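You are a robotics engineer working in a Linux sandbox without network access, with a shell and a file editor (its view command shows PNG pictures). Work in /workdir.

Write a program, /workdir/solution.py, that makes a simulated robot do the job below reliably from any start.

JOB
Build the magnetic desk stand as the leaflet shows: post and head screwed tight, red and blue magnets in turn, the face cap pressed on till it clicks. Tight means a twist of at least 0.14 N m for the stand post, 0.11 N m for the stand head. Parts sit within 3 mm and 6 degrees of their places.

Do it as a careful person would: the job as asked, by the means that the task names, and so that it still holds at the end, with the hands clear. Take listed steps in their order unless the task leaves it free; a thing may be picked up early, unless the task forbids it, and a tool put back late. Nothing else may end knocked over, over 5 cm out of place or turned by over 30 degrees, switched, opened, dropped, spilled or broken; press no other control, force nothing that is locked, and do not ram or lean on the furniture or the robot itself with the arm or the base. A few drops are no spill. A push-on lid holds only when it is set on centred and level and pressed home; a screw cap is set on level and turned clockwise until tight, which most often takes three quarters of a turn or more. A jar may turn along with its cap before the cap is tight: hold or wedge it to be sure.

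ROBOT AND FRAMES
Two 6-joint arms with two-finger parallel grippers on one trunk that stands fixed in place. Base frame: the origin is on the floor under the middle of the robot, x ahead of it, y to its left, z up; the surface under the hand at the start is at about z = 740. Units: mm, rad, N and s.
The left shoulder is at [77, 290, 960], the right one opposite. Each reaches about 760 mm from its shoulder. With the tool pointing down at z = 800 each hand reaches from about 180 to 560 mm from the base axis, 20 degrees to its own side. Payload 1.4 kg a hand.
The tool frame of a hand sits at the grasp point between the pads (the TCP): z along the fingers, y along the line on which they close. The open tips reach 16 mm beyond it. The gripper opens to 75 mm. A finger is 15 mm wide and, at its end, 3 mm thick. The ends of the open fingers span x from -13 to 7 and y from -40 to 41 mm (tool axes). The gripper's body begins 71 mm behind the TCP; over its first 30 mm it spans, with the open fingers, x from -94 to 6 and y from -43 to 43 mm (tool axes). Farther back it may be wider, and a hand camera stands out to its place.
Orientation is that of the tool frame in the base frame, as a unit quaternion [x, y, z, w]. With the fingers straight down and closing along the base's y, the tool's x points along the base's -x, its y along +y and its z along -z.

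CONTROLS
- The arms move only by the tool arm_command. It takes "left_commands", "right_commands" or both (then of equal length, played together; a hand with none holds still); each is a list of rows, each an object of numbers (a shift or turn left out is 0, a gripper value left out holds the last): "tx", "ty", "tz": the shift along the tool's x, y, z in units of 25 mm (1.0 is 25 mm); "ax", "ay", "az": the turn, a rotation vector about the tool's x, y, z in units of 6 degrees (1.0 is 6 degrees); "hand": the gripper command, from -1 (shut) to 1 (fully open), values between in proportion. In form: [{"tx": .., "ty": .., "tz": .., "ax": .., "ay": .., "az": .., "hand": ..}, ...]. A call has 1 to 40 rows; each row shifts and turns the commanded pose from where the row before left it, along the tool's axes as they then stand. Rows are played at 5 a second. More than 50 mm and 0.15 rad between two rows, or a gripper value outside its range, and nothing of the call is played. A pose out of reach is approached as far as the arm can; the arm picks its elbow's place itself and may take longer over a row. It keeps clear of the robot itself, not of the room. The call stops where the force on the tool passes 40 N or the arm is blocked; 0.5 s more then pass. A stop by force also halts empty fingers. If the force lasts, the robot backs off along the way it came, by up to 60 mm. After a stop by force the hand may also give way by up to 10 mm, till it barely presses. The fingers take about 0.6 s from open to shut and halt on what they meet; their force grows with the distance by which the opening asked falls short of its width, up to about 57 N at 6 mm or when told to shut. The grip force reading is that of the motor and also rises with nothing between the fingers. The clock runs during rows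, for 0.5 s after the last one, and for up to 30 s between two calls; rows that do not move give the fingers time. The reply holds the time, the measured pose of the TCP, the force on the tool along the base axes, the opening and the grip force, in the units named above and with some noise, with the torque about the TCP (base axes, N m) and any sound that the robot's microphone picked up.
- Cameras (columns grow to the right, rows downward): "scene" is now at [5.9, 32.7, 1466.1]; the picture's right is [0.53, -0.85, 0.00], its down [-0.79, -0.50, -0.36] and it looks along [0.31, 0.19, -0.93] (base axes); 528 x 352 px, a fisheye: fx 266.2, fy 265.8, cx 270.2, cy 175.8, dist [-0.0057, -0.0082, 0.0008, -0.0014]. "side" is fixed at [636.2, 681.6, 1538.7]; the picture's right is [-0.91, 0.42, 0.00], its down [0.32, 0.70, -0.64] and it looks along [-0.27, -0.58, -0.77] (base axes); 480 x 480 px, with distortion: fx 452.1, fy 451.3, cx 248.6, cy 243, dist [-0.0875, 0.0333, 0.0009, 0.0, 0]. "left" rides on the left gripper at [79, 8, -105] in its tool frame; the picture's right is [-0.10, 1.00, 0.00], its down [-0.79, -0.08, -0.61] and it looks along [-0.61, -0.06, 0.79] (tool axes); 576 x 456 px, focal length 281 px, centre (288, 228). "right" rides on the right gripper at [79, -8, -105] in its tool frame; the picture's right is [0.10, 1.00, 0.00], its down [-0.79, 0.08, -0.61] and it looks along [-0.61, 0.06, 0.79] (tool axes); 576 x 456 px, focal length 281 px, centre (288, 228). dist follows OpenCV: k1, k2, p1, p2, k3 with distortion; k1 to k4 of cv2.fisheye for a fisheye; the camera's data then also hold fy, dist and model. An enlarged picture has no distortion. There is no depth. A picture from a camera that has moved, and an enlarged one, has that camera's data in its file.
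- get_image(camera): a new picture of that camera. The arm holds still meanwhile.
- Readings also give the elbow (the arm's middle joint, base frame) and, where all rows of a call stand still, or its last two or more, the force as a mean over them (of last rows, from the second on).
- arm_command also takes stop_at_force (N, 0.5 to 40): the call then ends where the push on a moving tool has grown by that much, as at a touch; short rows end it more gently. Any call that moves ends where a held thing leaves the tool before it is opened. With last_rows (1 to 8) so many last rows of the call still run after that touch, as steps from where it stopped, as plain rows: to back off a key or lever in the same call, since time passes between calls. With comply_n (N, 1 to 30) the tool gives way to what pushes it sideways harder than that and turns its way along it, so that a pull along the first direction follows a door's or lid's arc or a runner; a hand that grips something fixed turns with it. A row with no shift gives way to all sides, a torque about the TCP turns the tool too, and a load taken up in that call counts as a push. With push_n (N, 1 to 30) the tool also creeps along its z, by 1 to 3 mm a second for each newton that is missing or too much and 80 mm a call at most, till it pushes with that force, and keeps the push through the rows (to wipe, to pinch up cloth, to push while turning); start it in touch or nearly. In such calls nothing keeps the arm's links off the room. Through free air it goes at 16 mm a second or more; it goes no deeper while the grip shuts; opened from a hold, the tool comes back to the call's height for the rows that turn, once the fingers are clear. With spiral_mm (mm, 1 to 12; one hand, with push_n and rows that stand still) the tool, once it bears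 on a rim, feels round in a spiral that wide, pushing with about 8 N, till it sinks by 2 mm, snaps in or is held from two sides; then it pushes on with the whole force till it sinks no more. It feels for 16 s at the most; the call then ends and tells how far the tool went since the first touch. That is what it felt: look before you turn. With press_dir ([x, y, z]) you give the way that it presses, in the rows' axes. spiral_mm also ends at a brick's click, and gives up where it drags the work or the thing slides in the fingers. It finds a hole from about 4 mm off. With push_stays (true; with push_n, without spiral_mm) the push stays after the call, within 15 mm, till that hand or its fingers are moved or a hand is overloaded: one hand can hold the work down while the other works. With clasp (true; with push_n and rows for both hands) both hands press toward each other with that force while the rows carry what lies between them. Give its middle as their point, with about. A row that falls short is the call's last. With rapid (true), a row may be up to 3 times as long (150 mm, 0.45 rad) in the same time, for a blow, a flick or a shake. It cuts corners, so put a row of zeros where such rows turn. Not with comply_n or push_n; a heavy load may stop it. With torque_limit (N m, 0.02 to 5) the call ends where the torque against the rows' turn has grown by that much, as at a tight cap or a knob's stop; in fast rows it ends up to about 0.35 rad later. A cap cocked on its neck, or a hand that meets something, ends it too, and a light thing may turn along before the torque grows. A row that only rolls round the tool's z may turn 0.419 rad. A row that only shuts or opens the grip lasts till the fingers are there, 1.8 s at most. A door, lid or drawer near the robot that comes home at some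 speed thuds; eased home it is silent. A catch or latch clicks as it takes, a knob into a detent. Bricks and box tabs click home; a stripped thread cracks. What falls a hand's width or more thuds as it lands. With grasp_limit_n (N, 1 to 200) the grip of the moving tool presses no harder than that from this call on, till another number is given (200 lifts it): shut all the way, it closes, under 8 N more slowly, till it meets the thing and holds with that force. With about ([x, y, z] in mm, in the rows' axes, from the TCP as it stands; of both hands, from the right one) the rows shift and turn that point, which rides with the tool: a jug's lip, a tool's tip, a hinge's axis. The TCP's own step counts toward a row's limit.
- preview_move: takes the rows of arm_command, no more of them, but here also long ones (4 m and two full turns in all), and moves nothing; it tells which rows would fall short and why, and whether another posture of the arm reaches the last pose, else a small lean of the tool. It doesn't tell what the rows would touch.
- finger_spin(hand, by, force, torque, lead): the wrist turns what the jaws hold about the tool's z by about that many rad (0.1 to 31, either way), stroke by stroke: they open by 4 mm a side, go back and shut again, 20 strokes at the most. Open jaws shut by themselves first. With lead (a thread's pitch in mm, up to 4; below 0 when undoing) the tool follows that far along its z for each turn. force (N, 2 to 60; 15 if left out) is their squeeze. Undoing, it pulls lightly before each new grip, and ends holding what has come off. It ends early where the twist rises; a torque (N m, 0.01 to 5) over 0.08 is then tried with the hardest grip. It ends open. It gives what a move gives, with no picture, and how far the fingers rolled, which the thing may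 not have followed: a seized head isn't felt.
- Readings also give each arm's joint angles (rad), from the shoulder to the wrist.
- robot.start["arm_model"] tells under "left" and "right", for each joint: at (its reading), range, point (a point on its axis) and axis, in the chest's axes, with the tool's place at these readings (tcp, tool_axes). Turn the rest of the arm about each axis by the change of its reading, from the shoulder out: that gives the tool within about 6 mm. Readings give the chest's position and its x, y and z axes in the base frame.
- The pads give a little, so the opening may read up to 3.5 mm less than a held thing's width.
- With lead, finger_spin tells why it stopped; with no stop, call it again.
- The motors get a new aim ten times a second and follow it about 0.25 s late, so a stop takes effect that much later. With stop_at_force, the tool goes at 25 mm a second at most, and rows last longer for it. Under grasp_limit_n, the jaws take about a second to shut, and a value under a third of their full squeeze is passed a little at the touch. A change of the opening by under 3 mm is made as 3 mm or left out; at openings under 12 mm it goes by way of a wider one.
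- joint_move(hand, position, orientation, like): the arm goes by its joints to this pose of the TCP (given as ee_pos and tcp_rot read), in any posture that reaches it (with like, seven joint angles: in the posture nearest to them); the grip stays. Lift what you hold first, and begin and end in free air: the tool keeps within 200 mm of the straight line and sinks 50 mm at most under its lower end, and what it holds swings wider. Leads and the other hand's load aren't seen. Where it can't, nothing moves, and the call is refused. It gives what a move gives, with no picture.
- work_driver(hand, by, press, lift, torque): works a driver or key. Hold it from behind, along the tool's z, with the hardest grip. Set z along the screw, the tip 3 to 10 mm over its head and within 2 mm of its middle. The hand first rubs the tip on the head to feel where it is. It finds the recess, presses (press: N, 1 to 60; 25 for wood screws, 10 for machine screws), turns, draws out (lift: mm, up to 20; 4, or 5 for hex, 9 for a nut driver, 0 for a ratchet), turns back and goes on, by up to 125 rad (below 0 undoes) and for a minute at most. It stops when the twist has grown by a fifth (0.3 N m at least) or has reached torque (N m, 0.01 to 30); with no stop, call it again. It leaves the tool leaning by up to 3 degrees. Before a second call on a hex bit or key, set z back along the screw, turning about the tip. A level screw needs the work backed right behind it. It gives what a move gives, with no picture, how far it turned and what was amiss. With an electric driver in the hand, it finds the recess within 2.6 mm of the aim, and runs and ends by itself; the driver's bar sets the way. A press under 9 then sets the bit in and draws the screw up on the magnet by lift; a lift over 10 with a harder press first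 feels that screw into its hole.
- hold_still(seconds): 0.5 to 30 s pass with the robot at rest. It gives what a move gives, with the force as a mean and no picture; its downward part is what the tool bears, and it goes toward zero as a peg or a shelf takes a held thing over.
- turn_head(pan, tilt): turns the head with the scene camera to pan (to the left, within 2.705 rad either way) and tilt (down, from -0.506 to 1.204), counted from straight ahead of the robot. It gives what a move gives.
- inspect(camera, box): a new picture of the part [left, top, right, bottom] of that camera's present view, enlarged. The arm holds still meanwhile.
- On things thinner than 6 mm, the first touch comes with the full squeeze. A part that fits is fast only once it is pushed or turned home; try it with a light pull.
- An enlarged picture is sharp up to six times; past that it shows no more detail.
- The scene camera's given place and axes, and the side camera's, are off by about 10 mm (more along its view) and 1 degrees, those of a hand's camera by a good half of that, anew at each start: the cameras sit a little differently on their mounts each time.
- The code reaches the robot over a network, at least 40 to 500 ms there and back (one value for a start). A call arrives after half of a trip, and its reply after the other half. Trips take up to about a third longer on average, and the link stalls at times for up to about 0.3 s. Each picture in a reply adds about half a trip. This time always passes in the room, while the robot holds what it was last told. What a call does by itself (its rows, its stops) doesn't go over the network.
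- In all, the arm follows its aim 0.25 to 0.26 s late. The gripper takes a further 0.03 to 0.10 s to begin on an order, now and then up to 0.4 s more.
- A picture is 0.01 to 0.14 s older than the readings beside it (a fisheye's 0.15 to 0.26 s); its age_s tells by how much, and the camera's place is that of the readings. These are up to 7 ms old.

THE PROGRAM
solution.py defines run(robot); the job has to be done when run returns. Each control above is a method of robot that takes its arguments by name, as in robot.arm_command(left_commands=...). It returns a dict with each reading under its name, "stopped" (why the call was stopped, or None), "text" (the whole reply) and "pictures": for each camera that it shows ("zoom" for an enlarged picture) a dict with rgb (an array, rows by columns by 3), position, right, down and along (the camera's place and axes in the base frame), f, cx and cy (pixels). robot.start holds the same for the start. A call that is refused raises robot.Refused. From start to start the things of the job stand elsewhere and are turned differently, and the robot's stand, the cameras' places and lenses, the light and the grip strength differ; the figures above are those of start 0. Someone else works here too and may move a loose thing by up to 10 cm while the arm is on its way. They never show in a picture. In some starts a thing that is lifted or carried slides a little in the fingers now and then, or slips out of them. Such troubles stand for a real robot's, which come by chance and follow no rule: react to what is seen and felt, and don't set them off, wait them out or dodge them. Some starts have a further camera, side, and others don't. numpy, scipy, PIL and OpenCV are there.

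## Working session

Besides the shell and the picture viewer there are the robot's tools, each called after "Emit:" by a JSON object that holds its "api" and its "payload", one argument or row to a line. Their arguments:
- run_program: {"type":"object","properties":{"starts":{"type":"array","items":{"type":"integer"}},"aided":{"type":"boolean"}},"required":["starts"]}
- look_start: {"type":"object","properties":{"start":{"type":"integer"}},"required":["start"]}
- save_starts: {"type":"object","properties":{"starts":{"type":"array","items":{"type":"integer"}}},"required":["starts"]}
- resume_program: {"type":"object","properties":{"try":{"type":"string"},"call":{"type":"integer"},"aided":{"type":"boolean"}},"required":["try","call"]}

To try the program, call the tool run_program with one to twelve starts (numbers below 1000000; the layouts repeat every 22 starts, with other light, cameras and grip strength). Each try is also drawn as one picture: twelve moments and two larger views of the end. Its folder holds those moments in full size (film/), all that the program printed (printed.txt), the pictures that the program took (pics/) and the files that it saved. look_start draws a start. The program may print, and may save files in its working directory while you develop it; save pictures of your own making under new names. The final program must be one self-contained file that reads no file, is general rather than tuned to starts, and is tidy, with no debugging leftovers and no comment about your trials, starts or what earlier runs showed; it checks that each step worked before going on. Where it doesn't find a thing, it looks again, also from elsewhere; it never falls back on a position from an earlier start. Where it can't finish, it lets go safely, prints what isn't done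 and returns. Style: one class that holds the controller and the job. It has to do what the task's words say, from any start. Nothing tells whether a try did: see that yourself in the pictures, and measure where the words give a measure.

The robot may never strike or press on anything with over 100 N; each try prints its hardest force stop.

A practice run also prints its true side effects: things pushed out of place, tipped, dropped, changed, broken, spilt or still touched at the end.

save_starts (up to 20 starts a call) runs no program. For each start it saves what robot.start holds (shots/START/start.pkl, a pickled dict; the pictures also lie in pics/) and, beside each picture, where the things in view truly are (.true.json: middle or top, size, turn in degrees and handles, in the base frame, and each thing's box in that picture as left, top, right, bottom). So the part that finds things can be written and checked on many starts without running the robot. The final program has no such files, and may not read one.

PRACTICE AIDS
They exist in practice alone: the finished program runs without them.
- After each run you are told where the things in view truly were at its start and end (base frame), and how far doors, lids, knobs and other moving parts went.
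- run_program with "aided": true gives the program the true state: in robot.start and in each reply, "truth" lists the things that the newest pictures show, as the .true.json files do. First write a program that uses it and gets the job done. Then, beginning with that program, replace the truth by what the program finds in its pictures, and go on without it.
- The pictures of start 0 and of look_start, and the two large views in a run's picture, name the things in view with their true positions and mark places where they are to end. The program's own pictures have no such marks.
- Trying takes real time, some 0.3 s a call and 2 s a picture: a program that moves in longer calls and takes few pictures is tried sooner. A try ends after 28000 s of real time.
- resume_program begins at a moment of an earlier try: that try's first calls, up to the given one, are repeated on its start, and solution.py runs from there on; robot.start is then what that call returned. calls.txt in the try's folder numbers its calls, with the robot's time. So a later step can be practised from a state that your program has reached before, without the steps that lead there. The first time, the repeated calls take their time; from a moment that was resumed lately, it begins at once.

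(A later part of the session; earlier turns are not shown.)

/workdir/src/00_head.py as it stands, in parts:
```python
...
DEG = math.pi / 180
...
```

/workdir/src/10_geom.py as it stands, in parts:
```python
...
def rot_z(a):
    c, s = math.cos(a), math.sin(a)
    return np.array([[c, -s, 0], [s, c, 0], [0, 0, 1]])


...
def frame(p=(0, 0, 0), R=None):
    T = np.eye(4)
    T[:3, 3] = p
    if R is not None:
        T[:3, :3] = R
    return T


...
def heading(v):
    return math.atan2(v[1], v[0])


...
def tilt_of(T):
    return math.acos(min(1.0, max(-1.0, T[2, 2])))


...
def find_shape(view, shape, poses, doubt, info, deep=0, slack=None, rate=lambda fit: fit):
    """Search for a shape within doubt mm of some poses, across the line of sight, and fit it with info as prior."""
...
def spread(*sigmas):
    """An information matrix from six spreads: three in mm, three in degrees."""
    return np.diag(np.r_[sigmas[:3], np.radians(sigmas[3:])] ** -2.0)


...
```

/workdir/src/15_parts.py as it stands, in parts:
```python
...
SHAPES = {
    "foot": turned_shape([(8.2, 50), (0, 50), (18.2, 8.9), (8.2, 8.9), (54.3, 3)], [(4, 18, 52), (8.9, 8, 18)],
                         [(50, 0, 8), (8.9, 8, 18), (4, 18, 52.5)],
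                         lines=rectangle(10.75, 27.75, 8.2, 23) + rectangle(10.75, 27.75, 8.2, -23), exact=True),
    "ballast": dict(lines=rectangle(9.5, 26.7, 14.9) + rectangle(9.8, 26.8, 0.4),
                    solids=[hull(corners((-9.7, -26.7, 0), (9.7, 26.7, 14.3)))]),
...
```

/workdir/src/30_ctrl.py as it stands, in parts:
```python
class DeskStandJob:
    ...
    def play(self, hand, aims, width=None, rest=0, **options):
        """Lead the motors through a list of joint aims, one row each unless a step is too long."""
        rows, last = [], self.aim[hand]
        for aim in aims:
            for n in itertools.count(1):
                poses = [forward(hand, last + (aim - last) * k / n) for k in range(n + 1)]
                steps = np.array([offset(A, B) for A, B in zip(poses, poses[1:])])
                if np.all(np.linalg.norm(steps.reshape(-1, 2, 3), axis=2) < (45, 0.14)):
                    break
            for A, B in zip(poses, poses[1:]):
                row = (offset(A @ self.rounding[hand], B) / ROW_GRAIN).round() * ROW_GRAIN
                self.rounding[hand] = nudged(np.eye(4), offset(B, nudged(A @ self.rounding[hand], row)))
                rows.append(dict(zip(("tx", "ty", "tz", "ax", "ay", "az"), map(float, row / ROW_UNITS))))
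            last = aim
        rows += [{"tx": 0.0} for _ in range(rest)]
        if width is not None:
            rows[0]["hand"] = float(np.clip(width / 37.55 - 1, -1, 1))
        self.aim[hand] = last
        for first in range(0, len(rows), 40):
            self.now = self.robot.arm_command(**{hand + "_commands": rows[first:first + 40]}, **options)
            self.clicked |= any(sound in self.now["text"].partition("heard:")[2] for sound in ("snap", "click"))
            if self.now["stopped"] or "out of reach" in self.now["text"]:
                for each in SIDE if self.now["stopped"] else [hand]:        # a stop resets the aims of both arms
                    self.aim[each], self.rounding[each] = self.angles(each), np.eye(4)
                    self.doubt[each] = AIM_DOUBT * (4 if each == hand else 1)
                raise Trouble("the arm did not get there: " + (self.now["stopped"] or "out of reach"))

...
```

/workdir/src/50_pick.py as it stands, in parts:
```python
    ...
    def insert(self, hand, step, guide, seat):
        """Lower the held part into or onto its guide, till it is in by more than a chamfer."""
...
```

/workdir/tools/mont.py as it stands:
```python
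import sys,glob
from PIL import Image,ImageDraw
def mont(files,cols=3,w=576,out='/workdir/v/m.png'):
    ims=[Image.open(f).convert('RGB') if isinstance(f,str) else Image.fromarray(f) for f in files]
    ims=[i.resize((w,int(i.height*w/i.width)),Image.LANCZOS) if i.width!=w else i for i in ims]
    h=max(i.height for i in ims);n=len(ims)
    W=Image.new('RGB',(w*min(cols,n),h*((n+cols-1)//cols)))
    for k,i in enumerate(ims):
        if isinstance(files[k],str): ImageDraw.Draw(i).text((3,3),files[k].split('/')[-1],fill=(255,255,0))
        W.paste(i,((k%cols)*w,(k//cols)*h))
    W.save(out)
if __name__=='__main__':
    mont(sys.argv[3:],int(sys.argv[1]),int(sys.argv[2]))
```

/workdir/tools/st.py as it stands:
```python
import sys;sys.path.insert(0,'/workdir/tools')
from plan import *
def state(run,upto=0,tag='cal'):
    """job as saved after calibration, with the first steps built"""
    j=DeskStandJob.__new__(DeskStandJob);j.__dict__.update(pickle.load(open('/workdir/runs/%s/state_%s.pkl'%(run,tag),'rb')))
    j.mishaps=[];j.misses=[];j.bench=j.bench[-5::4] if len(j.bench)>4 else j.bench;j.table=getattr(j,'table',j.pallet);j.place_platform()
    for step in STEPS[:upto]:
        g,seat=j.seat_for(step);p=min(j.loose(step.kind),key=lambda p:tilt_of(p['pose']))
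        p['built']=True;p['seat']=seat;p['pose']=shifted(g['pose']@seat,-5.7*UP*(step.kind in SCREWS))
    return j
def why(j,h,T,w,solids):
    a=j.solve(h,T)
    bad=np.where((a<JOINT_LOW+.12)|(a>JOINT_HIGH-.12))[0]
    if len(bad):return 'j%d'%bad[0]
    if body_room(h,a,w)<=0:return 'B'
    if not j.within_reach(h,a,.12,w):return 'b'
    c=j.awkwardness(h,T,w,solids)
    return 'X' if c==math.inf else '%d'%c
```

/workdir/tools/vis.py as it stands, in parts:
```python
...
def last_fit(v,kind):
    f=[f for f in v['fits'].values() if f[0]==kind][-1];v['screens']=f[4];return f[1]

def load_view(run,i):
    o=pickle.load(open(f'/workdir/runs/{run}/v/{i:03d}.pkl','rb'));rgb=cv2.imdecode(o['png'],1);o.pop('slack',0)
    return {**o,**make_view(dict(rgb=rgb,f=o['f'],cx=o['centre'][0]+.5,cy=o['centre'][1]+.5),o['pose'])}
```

Emit:
{"api": "run_program", "payload": {
  "starts": [212,213,214,215,216,217,218,219,220,221,223,231]
}}

```text
start 212: the program ran to its end; ended at 2039 s after 984 calls; force stops 0; side effects: none; picture: runs/048_start212/film.png
truly, at the start (base frame, mm): ballast weight middle [295.0, 135.0, 759.0], turned -87.0 degrees; ballast weight middle [360.0, 135.0, 759.0], turned -94.0 degrees; foot cover middle [444.0, 309.0, 764.0], turned 135.0 degrees; trim ring middle [315.0, 265.0, 757.0], turned -90.0 degrees; red magnet middle [539.0, -224.0, 758.0], turned 158.0 degrees; blue magnet middle [570.0, -237.0, 746.0], turned -83.0 degrees; red magnet middle [318.0, -147.0, 758.0], turned 61.0 degrees; blue magnet middle [226.0, -58.0, 746.0], turned 89.0 degrees; red magnet middle [350.0, -266.0, 758.0], turned -90.0 degrees; blue magnet middle [290.0, -266.0, 758.0], turned -90.0 degrees; stand post middle [465.0,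 135.0, 800.0], turned -90.0 degrees; stand head middle [422.0, -144.0, 763.0], turned -18.0 degrees; face cap middle [513.0, -315.0, 760.0], turned 124.0 degrees; desk stand pallet middle [390.0, 0.0, 751.0], turned -90.0 degrees; stand foot middle [430.0, 0.0, 780.0], turned -90.0 degrees; desk stand leaflet middle [693.0, 27.0, 873.0], turned -99.0 degrees
truly, at the end (base frame, mm): ballast weight middle [406.0, -13.0, 763.0], turned -100.0 degrees; ballast weight middle [451.0, -22.0, 763.0], turned -100.0 degrees; foot cover middle [429.0, -17.0, 774.0], turned 86.0 degrees; trim ring middle [429.0, -17.0, 792.0], turned -135.0 degrees; red magnet middle [422.0, -34.0, 907.0], turned -162.0 degrees; blue magnet middle [436.0, -1.0, 907.0], turned -132.0 degrees; red magnet middle [447.0, -15.0, 907.0], turned 69.0 degrees; blue magnet middle [440.0, -32.0, 907.0], turned 59.0 degrees; red magnet middle [418.0, -3.0, 907.0], turned -53.0 degrees; blue magnet middle [411.0, -19.0, 907.0], turned -43.0 degrees; stand post middle [429.0, -17.0, 845.0], turned -130.0 degrees; stand head middle [429.0, -17.0, 894.0], turned -23.0 degrees; face cap middle [429.0, -17.0, 909.0], turned 165.0 degrees; blue t-shirt middle [556.0, 603.0, 784.0], its own corners (two of the hem, then the upper outer ends) [[463.0, 595.0, 743.0], [567.0, 621.0, 742.0], [476.0, 478.0, 752.0], [488.0, 662.0, 741.0]], the middle of its top edge [666.0, 572.0, 744.0], 12% lying open
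The desk stand is built.

start 213: the program ran to its end; ended at 1204 s after 569 calls; force stops 0; side effects: none; picture: runs/048_start213/film.png
truly, at the start (base frame, mm): ballast weight middle [295.0, 135.0, 759.0], turned -87.0 degrees; ballast weight middle [360.0, 135.0, 759.0], turned -94.0 degrees; foot cover middle [412.0, 326.0, 764.0], turned -166.0 degrees; trim ring middle [315.0, 265.0, 757.0], turned -90.0 degrees; red magnet middle [560.0, 76.0, 746.0], turned -64.0 degrees; blue magnet middle [228.0, -200.0, 746.0], turned 85.0 degrees; red magnet middle [537.0, -35.0, 758.0], turned 176.0 degrees; blue magnet middle [314.0, -159.0, 758.0], turned -175.0 degrees; red magnet middle [350.0, -266.0, 758.0], turned -90.0 degrees; blue magnet middle [290.0, -266.0, 758.0], turned -90.0 degrees; stand post middle [465.0, 135.0, 800.0], turned -90.0 degrees; stand head middle [455.0, -176.0, 763.0], turned -23.0 degrees; face cap middle [509.0, -290.0, 760.0], turned -62.0 degrees; desk stand pallet middle [390.0, 0.0, 751.0], turned -90.0 degrees; stand foot middle [430.0, 0.0, 780.0], turned -90.0 degrees; desk stand leaflet middle [684.0, 68.0, 873.0], turned -90.0 degrees
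truly, at the end (base frame, mm): ballast weight middle [454.0, 1.0, 763.0], turned -94.0 degrees; ballast weight middle [408.0, 5.0, 763.0], turned -94.0 degrees; foot cover middle [431.0, 3.0, 774.0], turned 149.0 degrees; trim ring middle [432.0, 2.0, 792.0], turned -122.0 degrees; red magnet middle [560.0, 76.0, 746.0], turned -64.0 degrees; blue magnet middle [228.0, -200.0, 746.0], turned 85.0 degrees; red magnet middle [537.0, -35.0, 758.0], turned 176.0 degrees; blue magnet middle [314.0, -159.0, 758.0], turned -175.0 degrees; red magnet middle [350.0, -266.0, 758.0], turned -90.0 degrees; blue magnet middle [290.0, -266.0, 758.0], turned -90.0 degrees; stand post middle [432.0, 2.0, 845.0], turned -108.0 degrees; stand head middle [432.0, 2.0, 899.0], turned -2.0 degrees; face cap middle [509.0, -290.0, 760.0], turned -62.0 degrees; blue t-shirt middle [556.0, 603.0, 784.0], its own corners (two of the hem, then the upper outer ends) [[463.0, 595.0, 743.0], [567.0, 621.0, 742.0], [476.0, 478.0, 752.0], [488.0, 662.0, 741.0]], the middle of its top edge [666.0, 572.0, 744.0], 12% lying open
Stopped because the head is not seen on the post.
Not done: head, red, red, red, blue, blue, blue, cap.

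start 214: the program ran to its end; ended at 1796 s after 921 calls; force stops 0; side effects: none; picture: runs/048_start214/film.png
truly, at the start (base frame, mm): ballast weight middle [245.0, 135.0, 759.0], turned -87.0 degrees; ballast weight middle [310.0, 135.0, 759.0], turned -94.0 degrees; foot cover middle [389.0, 311.0, 764.0], turned -31.0 degrees; trim ring middle [265.0, 265.0, 757.0], turned -90.0 degrees; red magnet middle [222.0, -95.0, 758.0], turned 101.0 degrees; blue magnet middle [479.0, -48.0, 758.0], turned -162.0 degrees; red magnet middle [347.0, -133.0, 758.0], turned 59.0 degrees; blue magnet middle [326.0, -248.0, 758.0], turned 17.0 degrees; red magnet middle [300.0, -266.0, 758.0], turned -90.0 degrees; blue magnet middle [240.0, -266.0, 758.0], turned -90.0 degrees; stand post middle [415.0, 135.0, 800.0], turned -90.0 degrees; stand head middle [446.0, -104.0, 763.0], turned 77.0 degrees; face cap middle [461.0, -299.0, 760.0], turned -174.0 degrees; desk stand pallet middle [340.0, 0.0, 751.0], turned -90.0 degrees; stand foot middle [380.0, 0.0, 780.0], turned -90.0 degrees; desk stand leaflet middle [638.0, 129.0, 873.0], turned -94.0 degrees
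truly, at the end (base frame, mm): ballast weight middle [360.0, -1.0, 763.0], turned -98.0 degrees; ballast weight middle [405.0, -9.0, 763.0], turned -98.0 degrees; foot cover middle [383.0, -6.0, 774.0], turned -81.0 degrees; trim ring middle [382.0, -5.0, 792.0], turned 165.0 degrees; red magnet middle [381.0, 13.0, 907.0], turned 65.0 degrees; blue magnet middle [385.0, -23.0, 907.0], turned 174.0 degrees; red magnet middle [368.0, -16.0, 907.0], turned 74.0 degrees; blue magnet middle [397.0, 5.0, 907.0], turned 92.0 degrees; red magnet middle [399.0, -12.0, 907.0], turned -74.0 degrees; blue magnet middle [367.0, 2.0, 907.0], turned -104.0 degrees; stand post middle [383.0, -5.0, 845.0], turned -122.0 degrees; stand head middle [383.0, -5.0, 894.0], turned 66.0 degrees; face cap middle [383.0, -5.0, 909.0], turned -134.0 degrees; blue t-shirt middle [506.0, 603.0, 784.0], its own corners (two of the hem, then the upper outer ends) [[413.0, 595.0, 743.0], [517.0, 621.0, 742.0], [426.0, 478.0, 752.0], [438.0, 662.0, 741.0]], the middle of its top edge [616.0, 572.0, 744.0], 12% lying open
The desk stand is built.

start 215: the program ran to its end; ended at 1756 s after 884 calls; force stops 0; side effects: none; picture: runs/048_start215/film.png
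truly, at the start (base frame, mm): ballast weight middle [295.0, 235.0, 759.0], turned -87.0 degrees; ballast weight middle [360.0, 235.0, 759.0], turned -94.0 degrees; foot cover middle [409.0, 425.0, 764.0], turned 5.0 degrees; trim ring middle [315.0, 365.0, 757.0], turned -90.0 degrees; red magnet middle [405.0, -80.0, 758.0], turned -45.0 degrees; blue magnet middle [242.0, 162.0, 758.0], turned 110.0 degrees; red magnet middle [563.0, -53.0, 746.0], turned 141.0 degrees; blue magnet middle [298.0, -35.0, 758.0], turned -172.0 degrees; red magnet middle [350.0, -166.0, 758.0], turned -90.0 degrees; blue magnet middle [290.0, -166.0, 758.0], turned -90.0 degrees; stand post middle [465.0, 235.0, 800.0], turned -90.0 degrees; stand head middle [465.0, -35.0, 763.0], turned -90.0 degrees; face cap middle [484.0, -172.0, 760.0], turned -54.0 degrees; desk stand pallet middle [390.0, 100.0, 751.0], turned -90.0 degrees; stand foot middle [430.0, 100.0, 780.0], turned -90.0 degrees; desk stand leaflet middle [701.0, 38.0, 873.0], turned -95.0 degrees
truly, at the end (base frame, mm): ballast weight middle [444.0, 97.0, 763.0], turned -97.0 degrees; ballast weight middle [398.0, 102.0, 763.0], turned -97.0 degrees; foot cover middle [422.0, 100.0, 774.0], turned -61.0 degrees; trim ring middle [421.0, 99.0, 792.0], turned -151.0 degrees; red magnet middle [439.0, 93.0, 907.0], turned -24.0 degrees; blue magnet middle [425.0, 82.0, 907.0], turned -169.0 degrees; red magnet middle [409.0, 88.0, 907.0], turned 161.0 degrees; blue magnet middle [405.0, 105.0, 907.0], turned 151.0 degrees; red magnet middle [419.0, 118.0, 907.0], turned -59.0 degrees; blue magnet middle [436.0, 111.0, 907.0], turned -79.0 degrees; stand post middle [422.0, 99.0, 845.0], turned -131.0 degrees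; stand head middle [422.0, 99.0, 894.0], turned -110.0 degrees; face cap middle [422.0, 99.0, 909.0], turned -30.0 degrees
The desk stand is built.

start 216: the program ran to its end; ended at 1909 s after 879 calls; force stops 0; side effects: none; picture: runs/048_start216/film.png
truly, at the start (base frame, mm): ballast weight middle [295.0, 135.0, 759.0], turned -87.0 degrees; ballast weight middle [360.0, 135.0, 759.0], turned -94.0 degrees; foot cover middle [435.0, 303.0, 764.0], turned -15.0 degrees; trim ring middle [315.0, 265.0, 757.0], turned -90.0 degrees; red magnet middle [411.0, -179.0, 758.0], turned 71.0 degrees; blue magnet middle [522.0, 63.0, 758.0], turned -13.0 degrees; red magnet middle [324.0, -184.0, 758.0], turned 61.0 degrees; blue magnet middle [243.0, -149.0, 758.0], turned 64.0 degrees; red magnet middle [350.0, -266.0, 758.0], turned -90.0 degrees; blue magnet middle [290.0, -266.0, 758.0], turned -90.0 degrees; stand post middle [465.0, 135.0, 800.0], turned -90.0 degrees; stand head middle [527.0, -174.0, 763.0], turned -68.0 degrees; face cap middle [500.0, -302.0, 760.0], turned 121.0 degrees; desk stand pallet middle [390.0, 0.0, 751.0], turned -90.0 degrees; stand foot middle [430.0, 0.0, 780.0], turned -90.0 degrees; desk stand leaflet middle [709.0, -51.0, 873.0], turned -88.0 degrees
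truly, at the end (base frame, mm): ballast weight middle [402.0, 2.0, 763.0], turned -97.0 degrees; ballast weight middle [447.0, -4.0, 763.0], turned -97.0 degrees; foot cover middle [424.0, -1.0, 774.0], turned -69.0 degrees; trim ring middle [424.0, -2.0, 792.0], turned -119.0 degrees; red magnet middle [441.0, -9.0, 907.0], turned 97.0 degrees; blue magnet middle [427.0, -20.0, 907.0], turned 21.0 degrees; red magnet middle [423.0, 16.0, 907.0], turned 77.0 degrees; blue magnet middle [409.0, 6.0, 907.0], turned 47.0 degrees; red magnet middle [410.0, -12.0, 907.0], turned -55.0 degrees; blue magnet middle [440.0, 9.0, 907.0], turned -66.0 degrees; stand post middle [425.0, -2.0, 845.0], turned -130.0 degrees; stand head middle [425.0, -2.0, 894.0], turned -54.0 degrees; face cap middle [425.0, -2.0, 909.0], turned 161.0 degrees; blue t-shirt middle [557.0, 603.0, 784.0], its own corners (two of the hem, then the upper outer ends) [[463.0, 595.0, 743.0], [567.0, 621.0, 742.0], [476.0, 478.0, 752.0], [489.0, 662.0, 741.0]], the middle of its top edge [666.0, 571.0, 744.0], 12% lying open
The desk stand is built.

start 217: the program ran to its end; ended at 1675 s after 896 calls; force stops 0; side effects: none; picture: runs/048_start217/film.png
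truly, at the start (base frame, mm): ballast weight middle [345.0, 235.0, 759.0], turned -87.0 degrees; ballast weight middle [410.0, 235.0, 759.0], turned -94.0 degrees; foot cover middle [527.0, 412.0, 764.0], turned 5.0 degrees; trim ring middle [365.0, 365.0, 757.0], turned -90.0 degrees; red magnet middle [583.0, -66.0, 758.0], turned 171.0 degrees; blue magnet middle [304.0, 82.0, 758.0], turned 86.0 degrees; red magnet middle [295.0, 2.0, 758.0], turned 144.0 degrees; blue magnet middle [380.0, -59.0, 758.0], turned 40.0 degrees; red magnet middle [400.0, -166.0, 758.0], turned -90.0 degrees; blue magnet middle [340.0, -166.0, 758.0], turned -90.0 degrees; stand post middle [515.0, 235.0, 800.0], turned -90.0 degrees; stand head middle [484.0, -110.0, 763.0], turned -133.0 degrees; face cap middle [538.0, -205.0, 760.0], turned 61.0 degrees; desk stand pallet middle [440.0, 100.0, 751.0], turned -90.0 degrees; stand foot middle [480.0, 100.0, 780.0], turned -90.0 degrees
truly, at the end (base frame, mm): ballast weight middle [501.0, 96.0, 763.0], turned -97.0 degrees; ballast weight middle [456.0, 103.0, 763.0], turned -97.0 degrees; foot cover middle [480.0, 99.0, 774.0], turned -43.0 degrees; trim ring middle [479.0, 100.0, 792.0], turned -154.0 degrees; red magnet middle [497.0, 99.0, 907.0], turned 171.0 degrees; blue magnet middle [488.0, 115.0, 907.0], turned 98.0 degrees; red magnet middle [470.0, 114.0, 907.0], turned 176.0 degrees; blue magnet middle [489.0, 84.0, 907.0], turned 121.0 degrees; red magnet middle [470.0, 83.0, 907.0], turned -69.0 degrees; blue magnet middle [461.0, 99.0, 907.0], turned -118.0 degrees; stand post middle [479.0, 99.0, 845.0], turned -147.0 degrees; stand head middle [479.0, 99.0, 894.0], turned -148.0 degrees; face cap middle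 [479.0, 99.0, 909.0], turned 88.0 degrees
The desk stand is built.

start 218: the program ran to its end; ended at 1857 s after 957 calls; force stops 0; side effects: none; picture: runs/048_start218/film.png
truly, at the start (base frame, mm): ballast weight middle [395.0, 135.0, 759.0], turned -87.0 degrees; ballast weight middle [460.0, 135.0, 759.0], turned -94.0 degrees; foot cover middle [520.0, 355.0, 764.0], turned -154.0 degrees; trim ring middle [415.0, 265.0, 757.0], turned -90.0 degrees; red magnet middle [393.0, -25.0, 758.0], turned 155.0 degrees; blue magnet middle [627.0, -116.0, 758.0], turned -15.0 degrees; red magnet middle [614.0, -4.0, 758.0], turned -123.0 degrees; blue magnet middle [359.0, -30.0, 758.0], turned -148.0 degrees; red magnet middle [450.0, -266.0, 758.0], turned -90.0 degrees; blue magnet middle [390.0, -266.0, 758.0], turned -90.0 degrees; stand post middle [565.0, 135.0, 800.0], turned -90.0 degrees; stand head middle [476.0, -133.0, 763.0], turned 68.0 degrees; face cap middle [600.0, -313.0, 760.0], turned -65.0 degrees; desk stand pallet middle [490.0, 0.0, 751.0], turned -90.0 degrees; stand foot middle [530.0, 0.0, 780.0], turned -90.0 degrees
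truly, at the end (base frame, mm): ballast weight middle [494.0, 3.0, 763.0], turned -99.0 degrees; ballast weight middle [539.0, -4.0, 763.0], turned -99.0 degrees; foot cover middle [517.0, -1.0, 774.0], turned 148.0 degrees; trim ring middle [517.0, -1.0, 792.0], turned -128.0 degrees; red magnet middle [534.0, -8.0, 907.0], turned 173.0 degrees; blue magnet middle [501.0, 5.0, 907.0], turned 33.0 degrees; red magnet middle [503.0, -13.0, 907.0], turned -123.0 degrees; blue magnet middle [531.0, 10.0, 907.0], turned -150.0 degrees; red magnet middle [514.0, 17.0, 907.0], turned -68.0 degrees; blue magnet middle [520.0, -19.0, 907.0], turned -81.0 degrees; stand post middle [517.0, -1.0, 845.0], turned -118.0 degrees; stand head middle [517.0, -1.0, 894.0], turned 69.0 degrees; face cap middle [517.0, -1.0, 909.0], turned -19.0 degrees
The desk stand is built.

start 219: the program ran to its end; ended at 2451 s after 1098 calls; force stops 0; side effects: none; picture: runs/048_start219/film.png
truly, at the start (base frame, mm): ballast weight middle [395.0, 85.0, 759.0], turned -87.0 degrees; ballast weight middle [460.0, 85.0, 759.0], turned -94.0 degrees; foot cover middle [546.0, 289.0, 764.0], turned 12.0 degrees; trim ring middle [415.0, 215.0, 757.0], turned -90.0 degrees; red magnet middle [348.0, -168.0, 758.0], turned 98.0 degrees; blue magnet middle [487.0, -201.0, 758.0], turned 139.0 degrees; red magnet middle [395.0, -115.0, 758.0], turned -49.0 degrees; blue magnet middle [552.0, -130.0, 758.0], turned 76.0 degrees; red magnet middle [450.0, -316.0, 758.0], turned -90.0 degrees; blue magnet middle [390.0, -316.0, 758.0], turned -90.0 degrees; stand post middle [565.0, 85.0, 800.0], turned -90.0 degrees; stand head middle [374.0, -49.0, 763.0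], turned 178.0 degrees; face cap middle [565.0, -315.0, 760.0], turned -90.0 degrees; desk stand pallet middle [490.0, -50.0, 751.0], turned -90.0 degrees; stand foot middle [530.0, -50.0, 780.0], turned -90.0 degrees
truly, at the end (base frame, mm): ballast weight middle [571.0, -35.0, 763.0], turned -128.0 degrees; ballast weight middle [536.0, -6.0, 763.0], turned -128.0 degrees; foot cover middle [554.0, -20.0, 774.0], turned -44.0 degrees; trim ring middle [554.0, -21.0, 792.0], turned -149.0 degrees; red magnet middle [550.0, -3.0, 907.0], turned 130.0 degrees; blue magnet middle [567.0, -8.0, 907.0], turned 142.0 degrees; red magnet middle [540.0, -32.0, 907.0], turned -49.0 degrees; blue magnet middle [536.0, -15.0, 907.0], turned 98.0 degrees; red magnet middle [571.0, -26.0, 907.0], turned -42.0 degrees; blue magnet middle [557.0, -38.0, 907.0], turned -58.0 degrees; stand post middle [553.0, -20.0, 845.0], turned -161.0 degrees; stand head middle [553.0, -20.0, 894.0], turned 132.0 degrees; face cap middle [553.0, -20.0, 909.0], turned -56.0 degrees
The desk stand is built.

start 220: the program ran to its end; ended at 1848 s after 974 calls; force stops 0; side effects: none; picture: runs/048_start220/film.png
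truly, at the start (base frame, mm): ballast weight middle [345.0, 185.0, 759.0], turned -87.0 degrees; ballast weight middle [410.0, 185.0, 759.0], turned -94.0 degrees; foot cover middle [530.0, 374.0, 764.0], turned -153.0 degrees; trim ring middle [365.0, 315.0, 757.0], turned -90.0 degrees; red magnet middle [608.0, 64.0, 746.0], turned 130.0 degrees; blue magnet middle [437.0, -108.0, 758.0], turned 151.0 degrees; red magnet middle [411.0, -69.0, 758.0], turned 22.0 degrees; blue magnet middle [298.0, -106.0, 758.0], turned -90.0 degrees; red magnet middle [400.0, -216.0, 758.0], turned -90.0 degrees; blue magnet middle [340.0, -216.0, 758.0], turned -90.0 degrees; stand post middle [515.0, 185.0, 800.0], turned -90.0 degrees; stand head middle [543.0, -94.0, 763.0], turned 141.0 degrees; face cap middle [572.0, -243.0, 760.0], turned -43.0 degrees; desk stand pallet middle [440.0, 50.0, 751.0], turned -90.0 degrees; stand foot middle [480.0, 50.0, 780.0], turned -90.0 degrees
truly, at the end (base frame, mm): ballast weight middle [496.0, 49.0, 763.0], turned -99.0 degrees; ballast weight middle [451.0, 56.0, 763.0], turned -99.0 degrees; foot cover middle [475.0, 52.0, 774.0], turned 164.0 degrees; trim ring middle [475.0, 52.0, 792.0], turned -134.0 degrees; red magnet middle [480.0, 36.0, 907.0], turned 130.0 degrees; blue magnet middle [463.0, 38.0, 907.0], turned 159.0 degrees; red magnet middle [486.0, 66.0, 907.0], turned 43.0 degrees; blue magnet middle [469.0, 69.0, 907.0], turned -21.0 degrees; red magnet middle [456.0, 56.0, 907.0], turned -70.0 degrees; blue magnet middle [492.0, 48.0, 907.0], turned -122.0 degrees; stand post middle [474.0, 52.0, 845.0], turned -124.0 degrees; stand head middle [474.0, 52.0, 894.0], turned 140.0 degrees; face cap middle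 [474.0, 52.0, 909.0], turned 3.0 degrees
The desk stand is built.

start 221: the program ran to its end; ended at 1846 s after 905 calls; force stops 0; side effects: none; picture: runs/048_start221/film.png
truly, at the start (base frame, mm): ballast weight middle [345.0, 235.0, 759.0], turned -87.0 degrees; ballast weight middle [410.0, 235.0, 759.0], turned -94.0 degrees; foot cover middle [512.0, 409.0, 764.0], turned 100.0 degrees; trim ring middle [365.0, 365.0, 757.0], turned -90.0 degrees; red magnet middle [337.0, -135.0, 758.0], turned -90.0 degrees; blue magnet middle [433.0, -108.0, 758.0], turned 5.0 degrees; red magnet middle [556.0, 24.0, 758.0], turned 118.0 degrees; blue magnet middle [478.0, -124.0, 758.0], turned -85.0 degrees; red magnet middle [400.0, -166.0, 758.0], turned -90.0 degrees; blue magnet middle [340.0, -166.0, 758.0], turned -90.0 degrees; stand post middle [515.0, 235.0, 800.0], turned -90.0 degrees; stand head middle [541.0, -53.0, 763.0], turned -108.0 degrees; face cap middle [565.0, -218.0, 760.0], turned 143.0 degrees; desk stand pallet middle [440.0, 100.0, 751.0], turned -90.0 degrees; stand foot middle [480.0, 100.0, 780.0], turned -90.0 degrees; desk stand leaflet middle [727.0, 130.0, 873.0], turned -85.0 degrees
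truly, at the end (base frame, mm): ballast weight middle [500.0, 108.0, 763.0], turned -97.0 degrees; ballast weight middle [454.0, 114.0, 763.0], turned -97.0 degrees; foot cover middle [478.0, 111.0, 774.0], turned 51.0 degrees; trim ring middle [478.0, 111.0, 792.0], turned -139.0 degrees; red magnet middle [464.0, 99.0, 907.0], turned -60.0 degrees; blue magnet middle [492.0, 123.0, 907.0], turned 15.0 degrees; red magnet middle [495.0, 104.0, 907.0], turned 98.0 degrees; blue magnet middle [460.0, 117.0, 907.0], turned -146.0 degrees; red magnet middle [474.0, 129.0, 907.0], turned -60.0 degrees; blue magnet middle [481.0, 93.0, 907.0], turned -20.0 degrees; stand post middle [478.0, 111.0, 845.0], turned -128.0 degrees; stand head middle [478.0, 111.0, 894.0], turned -110.0 degrees; face cap middle [478.0, 111.0, 909.0], turned 169.0 degrees
The desk stand is built.

start 223: the program ran to its end; ended at 2315 s after 1049 calls; force stops 0; side effects: none; picture: runs/048_start223/film.png
truly, at the start (base frame, mm): ballast weight middle [345.0, 135.0, 759.0], turned -87.0 degrees; ballast weight middle [410.0, 135.0, 759.0], turned -94.0 degrees; foot cover middle [478.0, 293.0, 764.0], turned 71.0 degrees; trim ring middle [365.0, 265.0, 757.0], turned -90.0 degrees; red magnet middle [585.0, 34.0, 758.0], turned 152.0 degrees; blue magnet middle [335.0, 34.0, 758.0], turned 154.0 degrees; red magnet middle [508.0, -72.0, 758.0], turned -45.0 degrees; blue magnet middle [431.0, -132.0, 758.0], turned 158.0 degrees; red magnet middle [400.0, -266.0, 758.0], turned -90.0 degrees; blue magnet middle [340.0, -266.0, 758.0], turned -90.0 degrees; stand post middle [515.0, 135.0, 800.0], turned -90.0 degrees; stand head middle [486.0, -217.0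, 763.0], turned 93.0 degrees; face cap middle [547.0, -291.0, 760.0], turned -90.0 degrees; desk stand pallet middle [440.0, 0.0, 751.0], turned -90.0 degrees; stand foot middle [480.0, 0.0, 780.0], turned -90.0 degrees; desk stand leaflet middle [718.0, -1.0, 873.0], turned -87.0 degrees
truly, at the end (base frame, mm): ballast weight middle [461.0, -10.0, 763.0], turned -97.0 degrees; ballast weight middle [507.0, -15.0, 763.0], turned -97.0 degrees; foot cover middle [484.0, -13.0, 774.0], turned -13.0 degrees; trim ring middle [484.0, -13.0, 792.0], turned -124.0 degrees; red magnet middle [467.0, -17.0, 907.0], turned 144.0 degrees; blue magnet middle [472.0, 1.0, 907.0], turned 148.0 degrees; red magnet middle [489.0, 5.0, 907.0], turned -22.0 degrees; blue magnet middle [502.0, -8.0, 907.0], turned -177.0 degrees; red magnet middle [496.0, -26.0, 907.0], turned -57.0 degrees; blue magnet middle [479.0, -29.0, 907.0], turned -76.0 degrees; stand post middle [484.0, -13.0, 845.0], turned 136.0 degrees; stand head middle [484.0, -13.0, 894.0], turned 103.0 degrees; face cap middle [484.0, -13.0, 909.0], turned -39.0 degrees
The desk stand is built.

start 231: the program ran to its end; ended at 2057 s after 1014 calls; force stops 0; side effects: none; picture: runs/048_start231/film.png
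truly, at the start (base frame, mm): ballast weight middle [295.0, 135.0, 759.0], turned -87.0 degrees; ballast weight middle [360.0, 135.0, 759.0], turned -94.0 degrees; foot cover middle [455.0, 265.0, 764.0], turned -90.0 degrees; trim ring middle [315.0, 265.0, 757.0], turned -90.0 degrees; red magnet middle [295.0, 63.0, 758.0], turned 163.0 degrees; blue magnet middle [397.0, -246.0, 758.0], turned -23.0 degrees; red magnet middle [259.0, -195.0, 758.0], turned 69.0 degrees; blue magnet middle [343.0, -133.0, 758.0], turned 144.0 degrees; red magnet middle [350.0, -266.0, 758.0], turned -90.0 degrees; blue magnet middle [290.0, -266.0, 758.0], turned -90.0 degrees; stand post middle [465.0, 135.0, 800.0], turned -90.0 degrees; stand head middle [258.0, -105.0, 763.0], turned 119.0 degrees; face cap middle [551.0, -278.0, 757.0], turned 41.0 degrees; desk stand pallet middle [390.0, 0.0, 751.0], turned -90.0 degrees; stand foot middle [430.0, 0.0, 780.0], turned -90.0 degrees; desk stand leaflet middle [693.0, 25.0, 873.0], turned -95.0 degrees
truly, at the end (base frame, mm): ballast weight middle [421.0, 10.0, 763.0], turned -99.0 degrees; ballast weight middle [466.0, 2.0, 763.0], turned -99.0 degrees; foot cover middle [444.0, 6.0, 774.0], turned -139.0 degrees; trim ring middle [444.0, 6.0, 792.0], turned -131.0 degrees; red magnet middle [428.0, 13.0, 907.0], turned 166.0 degrees; blue magnet middle [460.0, -2.0, 907.0], turned 42.0 degrees; red magnet middle [459.0, 16.0, 907.0], turned 95.0 degrees; blue magnet middle [443.0, 24.0, 907.0], turned 117.0 degrees; red magnet middle [445.0, -12.0, 907.0], turned -55.0 degrees; blue magnet middle [429.0, -5.0, 907.0], turned -70.0 degrees; stand post middle [444.0, 6.0, 845.0], turned 180.0 degrees; stand head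 middle [444.0, 6.0, 894.0], turned 64.0 degrees; face cap middle [444.0, 6.0, 909.0], turned 70.0 degrees; blue t-shirt middle [557.0, 603.0, 784.0], its own corners (two of the hem, then the upper outer ends) [[463.0, 595.0, 743.0], [567.0, 621.0, 742.0], [476.0, 478.0, 752.0], [489.0, 662.0, 741.0]], the middle of its top edge [666.0, 571.0, 744.0], 12% lying open
The desk stand is built.
```

```bash
cd /workdir; n=$(grep -n 'PICK head' runs/048_start213/log.txt | head -1 | cut -d: -f1); tail -n +$((n-6)) runs/048_start213/log.txt | tr -s ' ' | grep -v STOCK | cut -c1-200 | head -40; grep CAL runs/048_start213/log.txt | tr -s ' '; for d in runs/048_*; do echo "${d: -3}: $(grep 'TROUBLE\|NOFIT' $d/log.txt | sed 's/the arm did not get there: //; s/; the commanded.*//; s/TROUBLE //' | tr -s ' ' | head -6 | tr '\n' '|')"; done
```

```text
 stroke 100 p15 6 6 5 7 7 8 6 5 3 /11 Fz 15 cop -30,40 4,-17 20,1 b [ 0.3 -0.5] at [440. 0.8] left -0.0 # 420
 stroke 36 p15 3 10 28 28 /11 Fz 10 cop -21,27 -16,9 -8,3 b [ 0.6 -0.6] at [440.7 0.9] left -0.4 # 429
 stroke 6 p22 30 34 /28 Fz 20 cop -2,-1 -10,0 b [ 0.6 -0.5] at [440.5 1.4] left -0.5 # 436
BUILT 4 post # 439
 see v76 head 0.85 [ 461.57 -177.52 751.52] tilt 0.27
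 see v77 head 0.88 [ 461.22 -177.3 752.01] tilt 0.23
PICK head right cost 2.28 pitch 20 lean 0 at [ 459. -176. 752.] calls 8 open 57.30 grasp [ 6.26 0. 26.04] # 452
 watch v78 head 0.91 stand 0.76 post 0.71 guide [-0.18 -0.21 0.12] held [ 2.08 -4.4 20.8 1.1 -0.55 -0.13] grasp [ 6.01 0.16 26.04]
 watch v79 head 0.92 stand 0.81 post 0.77 guide [-0.45 -0.21 0.05] held [ 0.29 1.66 12.81 0.54 -0.35 -0.22] grasp [ 5.98 0.19 26.09]
 watch v80 head 0.92 stand 0.84 post 0.83 guide [-0.06 0.09 -0.22] held [ 0.26 0.26 -0.75 -0.07 -0.01 -0.38] grasp [ 5.83 0.17 26.12]
 release head z 133.2 [0.6, 0.5, 1.6]
SITS True head v81 stand 0.60 post 0.48 head 0.48 [ 2.48 0.7 -2.56 0.9 -0.96 -0.02] foot [438.36 1.88] 178.99 []
strokes 12.50 left [ 15. 12.07 -87.93]
strokes 10.00 right [ 20. 83.61 -11.39]
TROUBLE the head is not seen on the post v82 stand 0.91 post 0.94 head 0.21
strokes 12.50 left [ 15. 12.21 -87.79]
strokes 9.00 right [ 20. 83.54 -11.46]
TROUBLE the head is not seen on the post v85 stand 0.91 post 0.93 head 0.22
strokes 12.50 left [ 15. 12.21 -87.79]
strokes 9.00 right [ 20. 83.54 -11.46]
TROUBLE the head is not seen on the post v88 stand 0.90 post 0.92 head 0.22
strokes 12.50 left [ 15. 12.21 -87.79]
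strokes 9.00 right [ 20. 83.54 -11.46]
TROUBLE the head is not seen on the post v91 stand 0.90 post 0.90 head 0.22
strokes 12.50 left [ 15. 12.21 -87.79]
strokes 9.00 right [ 20. 83.54 -11.46]
TROUBLE the head is not seen on the post v94 stand 0.91 post 0.93 head 0.21
strokes 12.50 left [ 15. 12.21 -87.79]
strokes 9.00 right [ 20. 83.54 -11.46]
TROUBLE the head is not seen on the post v97 stand 0.91 post 0.93 head 0.22
strokes 12.50 left [ 15. 12.21 -87.79]
strokes 9.00 right [ 20. 83.54 -11.46]
TROUBLE the head is not seen on the post v100 stand 0.91 post 0.93 head 0.22
strokes 12.50 left [ 15. 12.21 -87.79]
strokes 9.00 right [ 20. 83.54 -11.46]
TROUBLE the head is not seen on the post v103 stand 0.90 post 0.92 head 0.20
TROUBLE the head is not seen on the post v103 stand 0.90 post 0.92 head 0.20
END 569
lag [0.26 1.41 0.98 0.58 0.73 0.69] [0.24 1.27 0.99 0.72 0.72 0.65] kick [1. 2.75 2. 0.68 1.76 1.3 1. 2.27 2. 0.87 0.77 1.3 ]
CAL right 9 res [6.68 2.3 2.53 0.08 0.16 0.25] off [-1.49 -1.68 2.45 -7.84 0.74 -2.93] lens [ 76.6 -13.46 -109.55]
CAL left 9 res [0.8 1.32 0.96 0.19 0.2 0.23] off [-0.64 -0.21 0.53 -0.74 -2.11 -5.9 ] lens [ 75.99 9.77 -102.09]
212: the blue is not where it was v119 red 0.14 red 0.22|NOFIT blue left [ 0.4 6.2 6.3 80.6 0. -0. ]|
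213: the head is not seen on the post v82 stand 0.91 post 0.94 head 0.21|the head is not seen on the post v85 stand 0.91 post 0.93 head 0.22|the head is not seen on the post v88 stand 0.90 post 0.92 head 0.22|the head is not seen on the post v91 stand 0.90 post 0.90 head 0.22|the head is not seen on the post v94 stand 0.91 post 0.93 head 0.21|the head is not seen on the post v97 stand 0.91 post 0.93 head 0.22|
214: NOFIT ballast left [ 2.9 -1.1 -0.2 0. -0. 0.1]|NOFIT ballast left [ 4.3 -0.9 -0.3 -0. 0. 0.6]|NOFIT ring left [-1.9 0.9 -0. 0.1 0.1 0. ]|
215: 
216: 
217: the ballast is not where it was v30 ballast 0.20|
218: the red is not where it was v113 red 0.12 red 0.10|
219: stopped in row 6 (left hand): the held thing left the tool|stopped in row 10 (right hand): the held thing left the tool|stopped in row 7 (right hand): the held thing left the tool|the fingers did not close on the blue v136 red 0.79|stopped in row 10 (right hand): the held thing left the tool|
220: stopped in row 6 (left hand): the held thing left the tool|stopped in row 5 (left hand): the held thing left the tool|
221: 
223: the ballast is not where it was v26 ballast 0.17|dropped v42 cover 0.58|stopped in row 7 (left hand): the held thing left the tool|dropped v67 post 0.66|
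231: dropped v53 post 0.51|NOFIT post left [ 1. 0.9 85.2 178.6 16.1 0. ]|
```

```bash
cd /workdir && python3 tools/mont.py 3 500 runs/048_start213/v/080.jpg runs/048_start213/v/081.jpg runs/048_start213/v/082.jpg $(grep -B1 'NOFIT post' runs/048_start231/log.txt | head -1 | awk '{printf "runs/048_start231/v/%03d.jpg runs/048_start231/v/%03d.jpg runs/048_start231/v/%03d.jpg", substr($2,2)-1,substr($2,2),substr($2,2)+1}'); grep -B3 -A5 'NOFIT post' runs/048_start231/log.txt | tr -s ' ' | cut -c1-150; head -5 runs/048_start213/log.txt | tr -s ' ' | cut -c1-150
```

```text
 release post z 8.6 [-1.1, 2.8, 2.9]
SETDOWN left [339.76 80.16 761.94] # 262
 see v59 post 0.32 other 0.26 [363.77 162.86 760.85] tilt 90.00
NOFIT post left [ 1. 0.9 85.2 178.6 16.1 0. ]
 see v60 post 0.67 other 0.58 [364.96 161.87 761.75] tilt 90.00
 see v61 post 0.74 other 0.67 [365.05 161.77 761.78] tilt 90.00
PICK post right cost 52.61 pitch -45 lean 0 at [364. 163. 761.] calls 7 open 18.80 grasp [-34.52 0. 48.8 ] # 278
 watch v62 post 0.80 stand 0.70 foot 0.00 guide [-0.06 -0.12 -0.18] held [-2.21 -1.36 12.72 0.41 1.62 -0.01] grasp [-34.74 -0.08 48.71]
 watch v63 post 0.78 stand 0.67 foot 0.00 guide [-0.02 -0.1 -0.24] held [ 1.16 2.36 11.74 1.03 0.08 -0.02] grasp [-34.75 -0.1 48.69]
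STOCK v1 foot(438,0) cover(424,325) head(459,-176) cap(511,-291) ballast(304,136) ballast(369,135) post(550,160)t89 ring(327,267) red(552,-37) red(568
STOCK v13 cover(424,325) head(459,-176) cap(511,-291) ballast(304,136) ballast(369,136) post(474,134) ring(327,267) red(552,-37) red(568,73) red(352,-
CAL right 9 res [6.68 2.3 2.53 0.08 0.16 0.25] off [-1.49 -1.68 2.45 -7.84 0.74 -2.93] lens [ 76.6 -13.46 -109.55]
STOCK v25 cover(424,325) head(459,-176) cap(511,-291) ballast(304,136) ballast(369,135) post(474,134) ring(327,267) red(552,-37) red(568,73) red(352,-
CAL left 9 res [0.8 1.32 0.96 0.19 0.2 0.23] off [-0.64 -0.21 0.53 -0.74 -2.11 -5.9 ] lens [ 75.99 9.77 -102.09]
```

View /workdir/v/m.png

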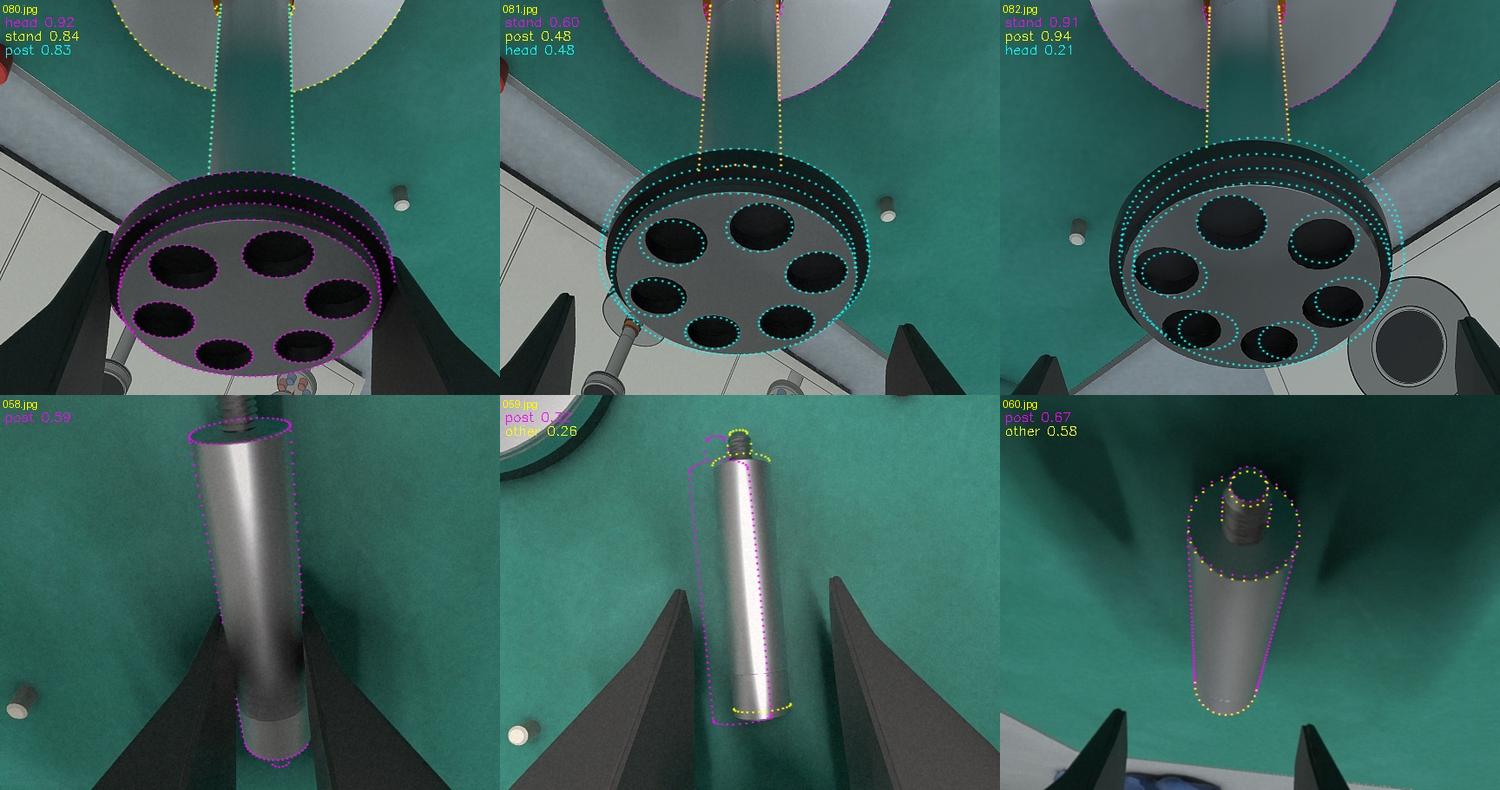

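```bash
cd /workdir && cat > /tmp/t6.py <<'EOF'
import sys;sys.path.insert(0,'/workdir/tools')
from st import *
run='048_start213'
for n in (78,79,80,81,82,85):
    v=load_view(run,n)
    print(n,v['hand'],v['pose'][:3,3].round(1),[(f[0],f[1][:3,3].round(1).tolist(),round(tilt_of(f[1])/DEG,1),round(heading(f[1][:3,0])/DEG)) for f in v['fits'].values()])
    T=last_fit(v,'head')
    f=find_shape(v,SHAPES['head'],[T@frame(R=rot_z(a*DEG)) for a in range(0,60,10)],8,spread(6,6,6,5,5,20),deep=8)
    print('    free',f[0][:3,3].round(1),round(tilt_of(f[0])/DEG,1),round(heading(f[0][:3,0])/DEG),round(f[2],2))
EOF
OMP_NUM_THREADS=1 python3 /tmp/t6.py; grep -h 'SITS' runs/04[1358]_*/log.txt | grep ' head v\| post v' | tr -s ' ' | awk '{k=$3; s=$6; for(i=7;i<=NF;i++) if($i ~ /^\[/){p=$(i-1);break}; print k,$2,s,p}' | sort -k1,1 -k4,4n | awk '{printf "%s %s %s/%s; ",substr($1,1,1),substr($2,1,1),$3,$4}'
```

```text
78 right [ 358.8  -79.4 1008.3] [('head', [440.7, 2.2, 907.2], 1.4, 28), ('stand', [438.8, 6.7, 796.4], 0.1, -12), ('post', [438.7, 6.7, 796.4], 0.1, -12)]
    free [440.7   2.2 907.2] 1.4 28 0.91
79 right [ 357.9  -72.7 1001.1] [('head', [440.0, 7.5, 899.1], 0.9, 28), ('stand', [440.1, 6.0, 796.4], 0.2, -12), ('post', [440.1, 6.0, 796.4], 0.3, -12)]
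    free [440.    7.5 899.1] 0.9 28 0.92
80 right [358.9 -71.9 990.3] [('head', [439.3, 6.3, 885.3], 0.2, 28), ('stand', [439.1, 6.0, 796.1], 0.1, -12), ('post', [439.1, 5.9, 796.1], 0.1, -12)]
    free [439.3   6.3 885.3] 0.2 88 0.92
81 right [ 356.5  -76.  1008.6] [('stand', [438.4, 1.9, 796.0], 0.2, -13), ('post', [438.4, 1.9, 796.0], 0.2, -13), ('head', [439.9, 1.9, 883.4], 1.8, 28)]
    free [441.6   4.7 880.6] 0.3 27 0.9
82 left [ 361.3   78.4 1015.2] [('stand', [441.8, 2.3, 796.3], 0.1, -13), ('post', [441.8, 2.2, 796.3], 0.1, -13), ('head', [443.6, 3.9, 884.1], 1.3, 34)]
    free [442.5   1.4 884.1] 0.2 28 0.91
85 left [ 361.6   78.4 1012. ] [('stand', [442.1, 2.7, 796.3], 0.1, -12), ('post', [442.1, 2.7, 796.3], 0.1, -12), ('head', [443.9, 4.4, 884.2], 1.4, 35)]
    free [442.8   1.7 884.1] 0.2 88 0.91
h T 0.60/0.48; h T 0.80/0.75; h T 0.72/0.82; h T 0.79/0.82; h T 0.83/0.82; h T 0.65/0.83; h T 0.72/0.83; h T 0.76/0.83; h T 0.77/0.83; h T 0.78/0.84; h T 0.81/0.84; h T 0.77/0.85; h T 0.85/0.85; h T 0.79/0.86; h T 0.91/0.86; h T 0.76/0.87; h T 0.81/0.87; h T 0.84/0.88; h T 0.84/0.88; h T 0.80/0.89; h T 0.82/0.89; h T 0.86/0.89; h T 0.79/0.90; h T 0.86/0.90; h T 0.86/0.90; h T 0.87/0.90; h T 0.87/0.90; h T 0.88/0.90; h T 0.79/0.91; h T 0.81/0.91; h T 0.83/0.91; p T 0.56/0.76; p T 0.56/0.76; p T 0.62/0.77; p T 0.57/0.78; p T 0.62/0.78; p T 0.54/0.79; p T 0.59/0.79; p T 0.63/0.81; p T 0.58/0.83; p T 0.63/0.83; p T 0.60/0.84; p T 0.62/0.84; p T 0.65/0.85; p T 0.67/0.85; p T 0.57/0.86; p T 0.61/0.86; p T 0.59/0.87; p T 0.59/0.87; p T 0.61/0.87; p T 0.67/0.87; p T 0.56/0.88; p T 0.61/0.88; p T 0.67/0.88; p T 0.68/0.88; p T 0.65/0.89; p T 0.64/0.90; p T 0.65/0.91; p T 0.60/0.93; p T 0.62/0.93; p T 0.64/0.93; p T 0.65/0.96; 
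```

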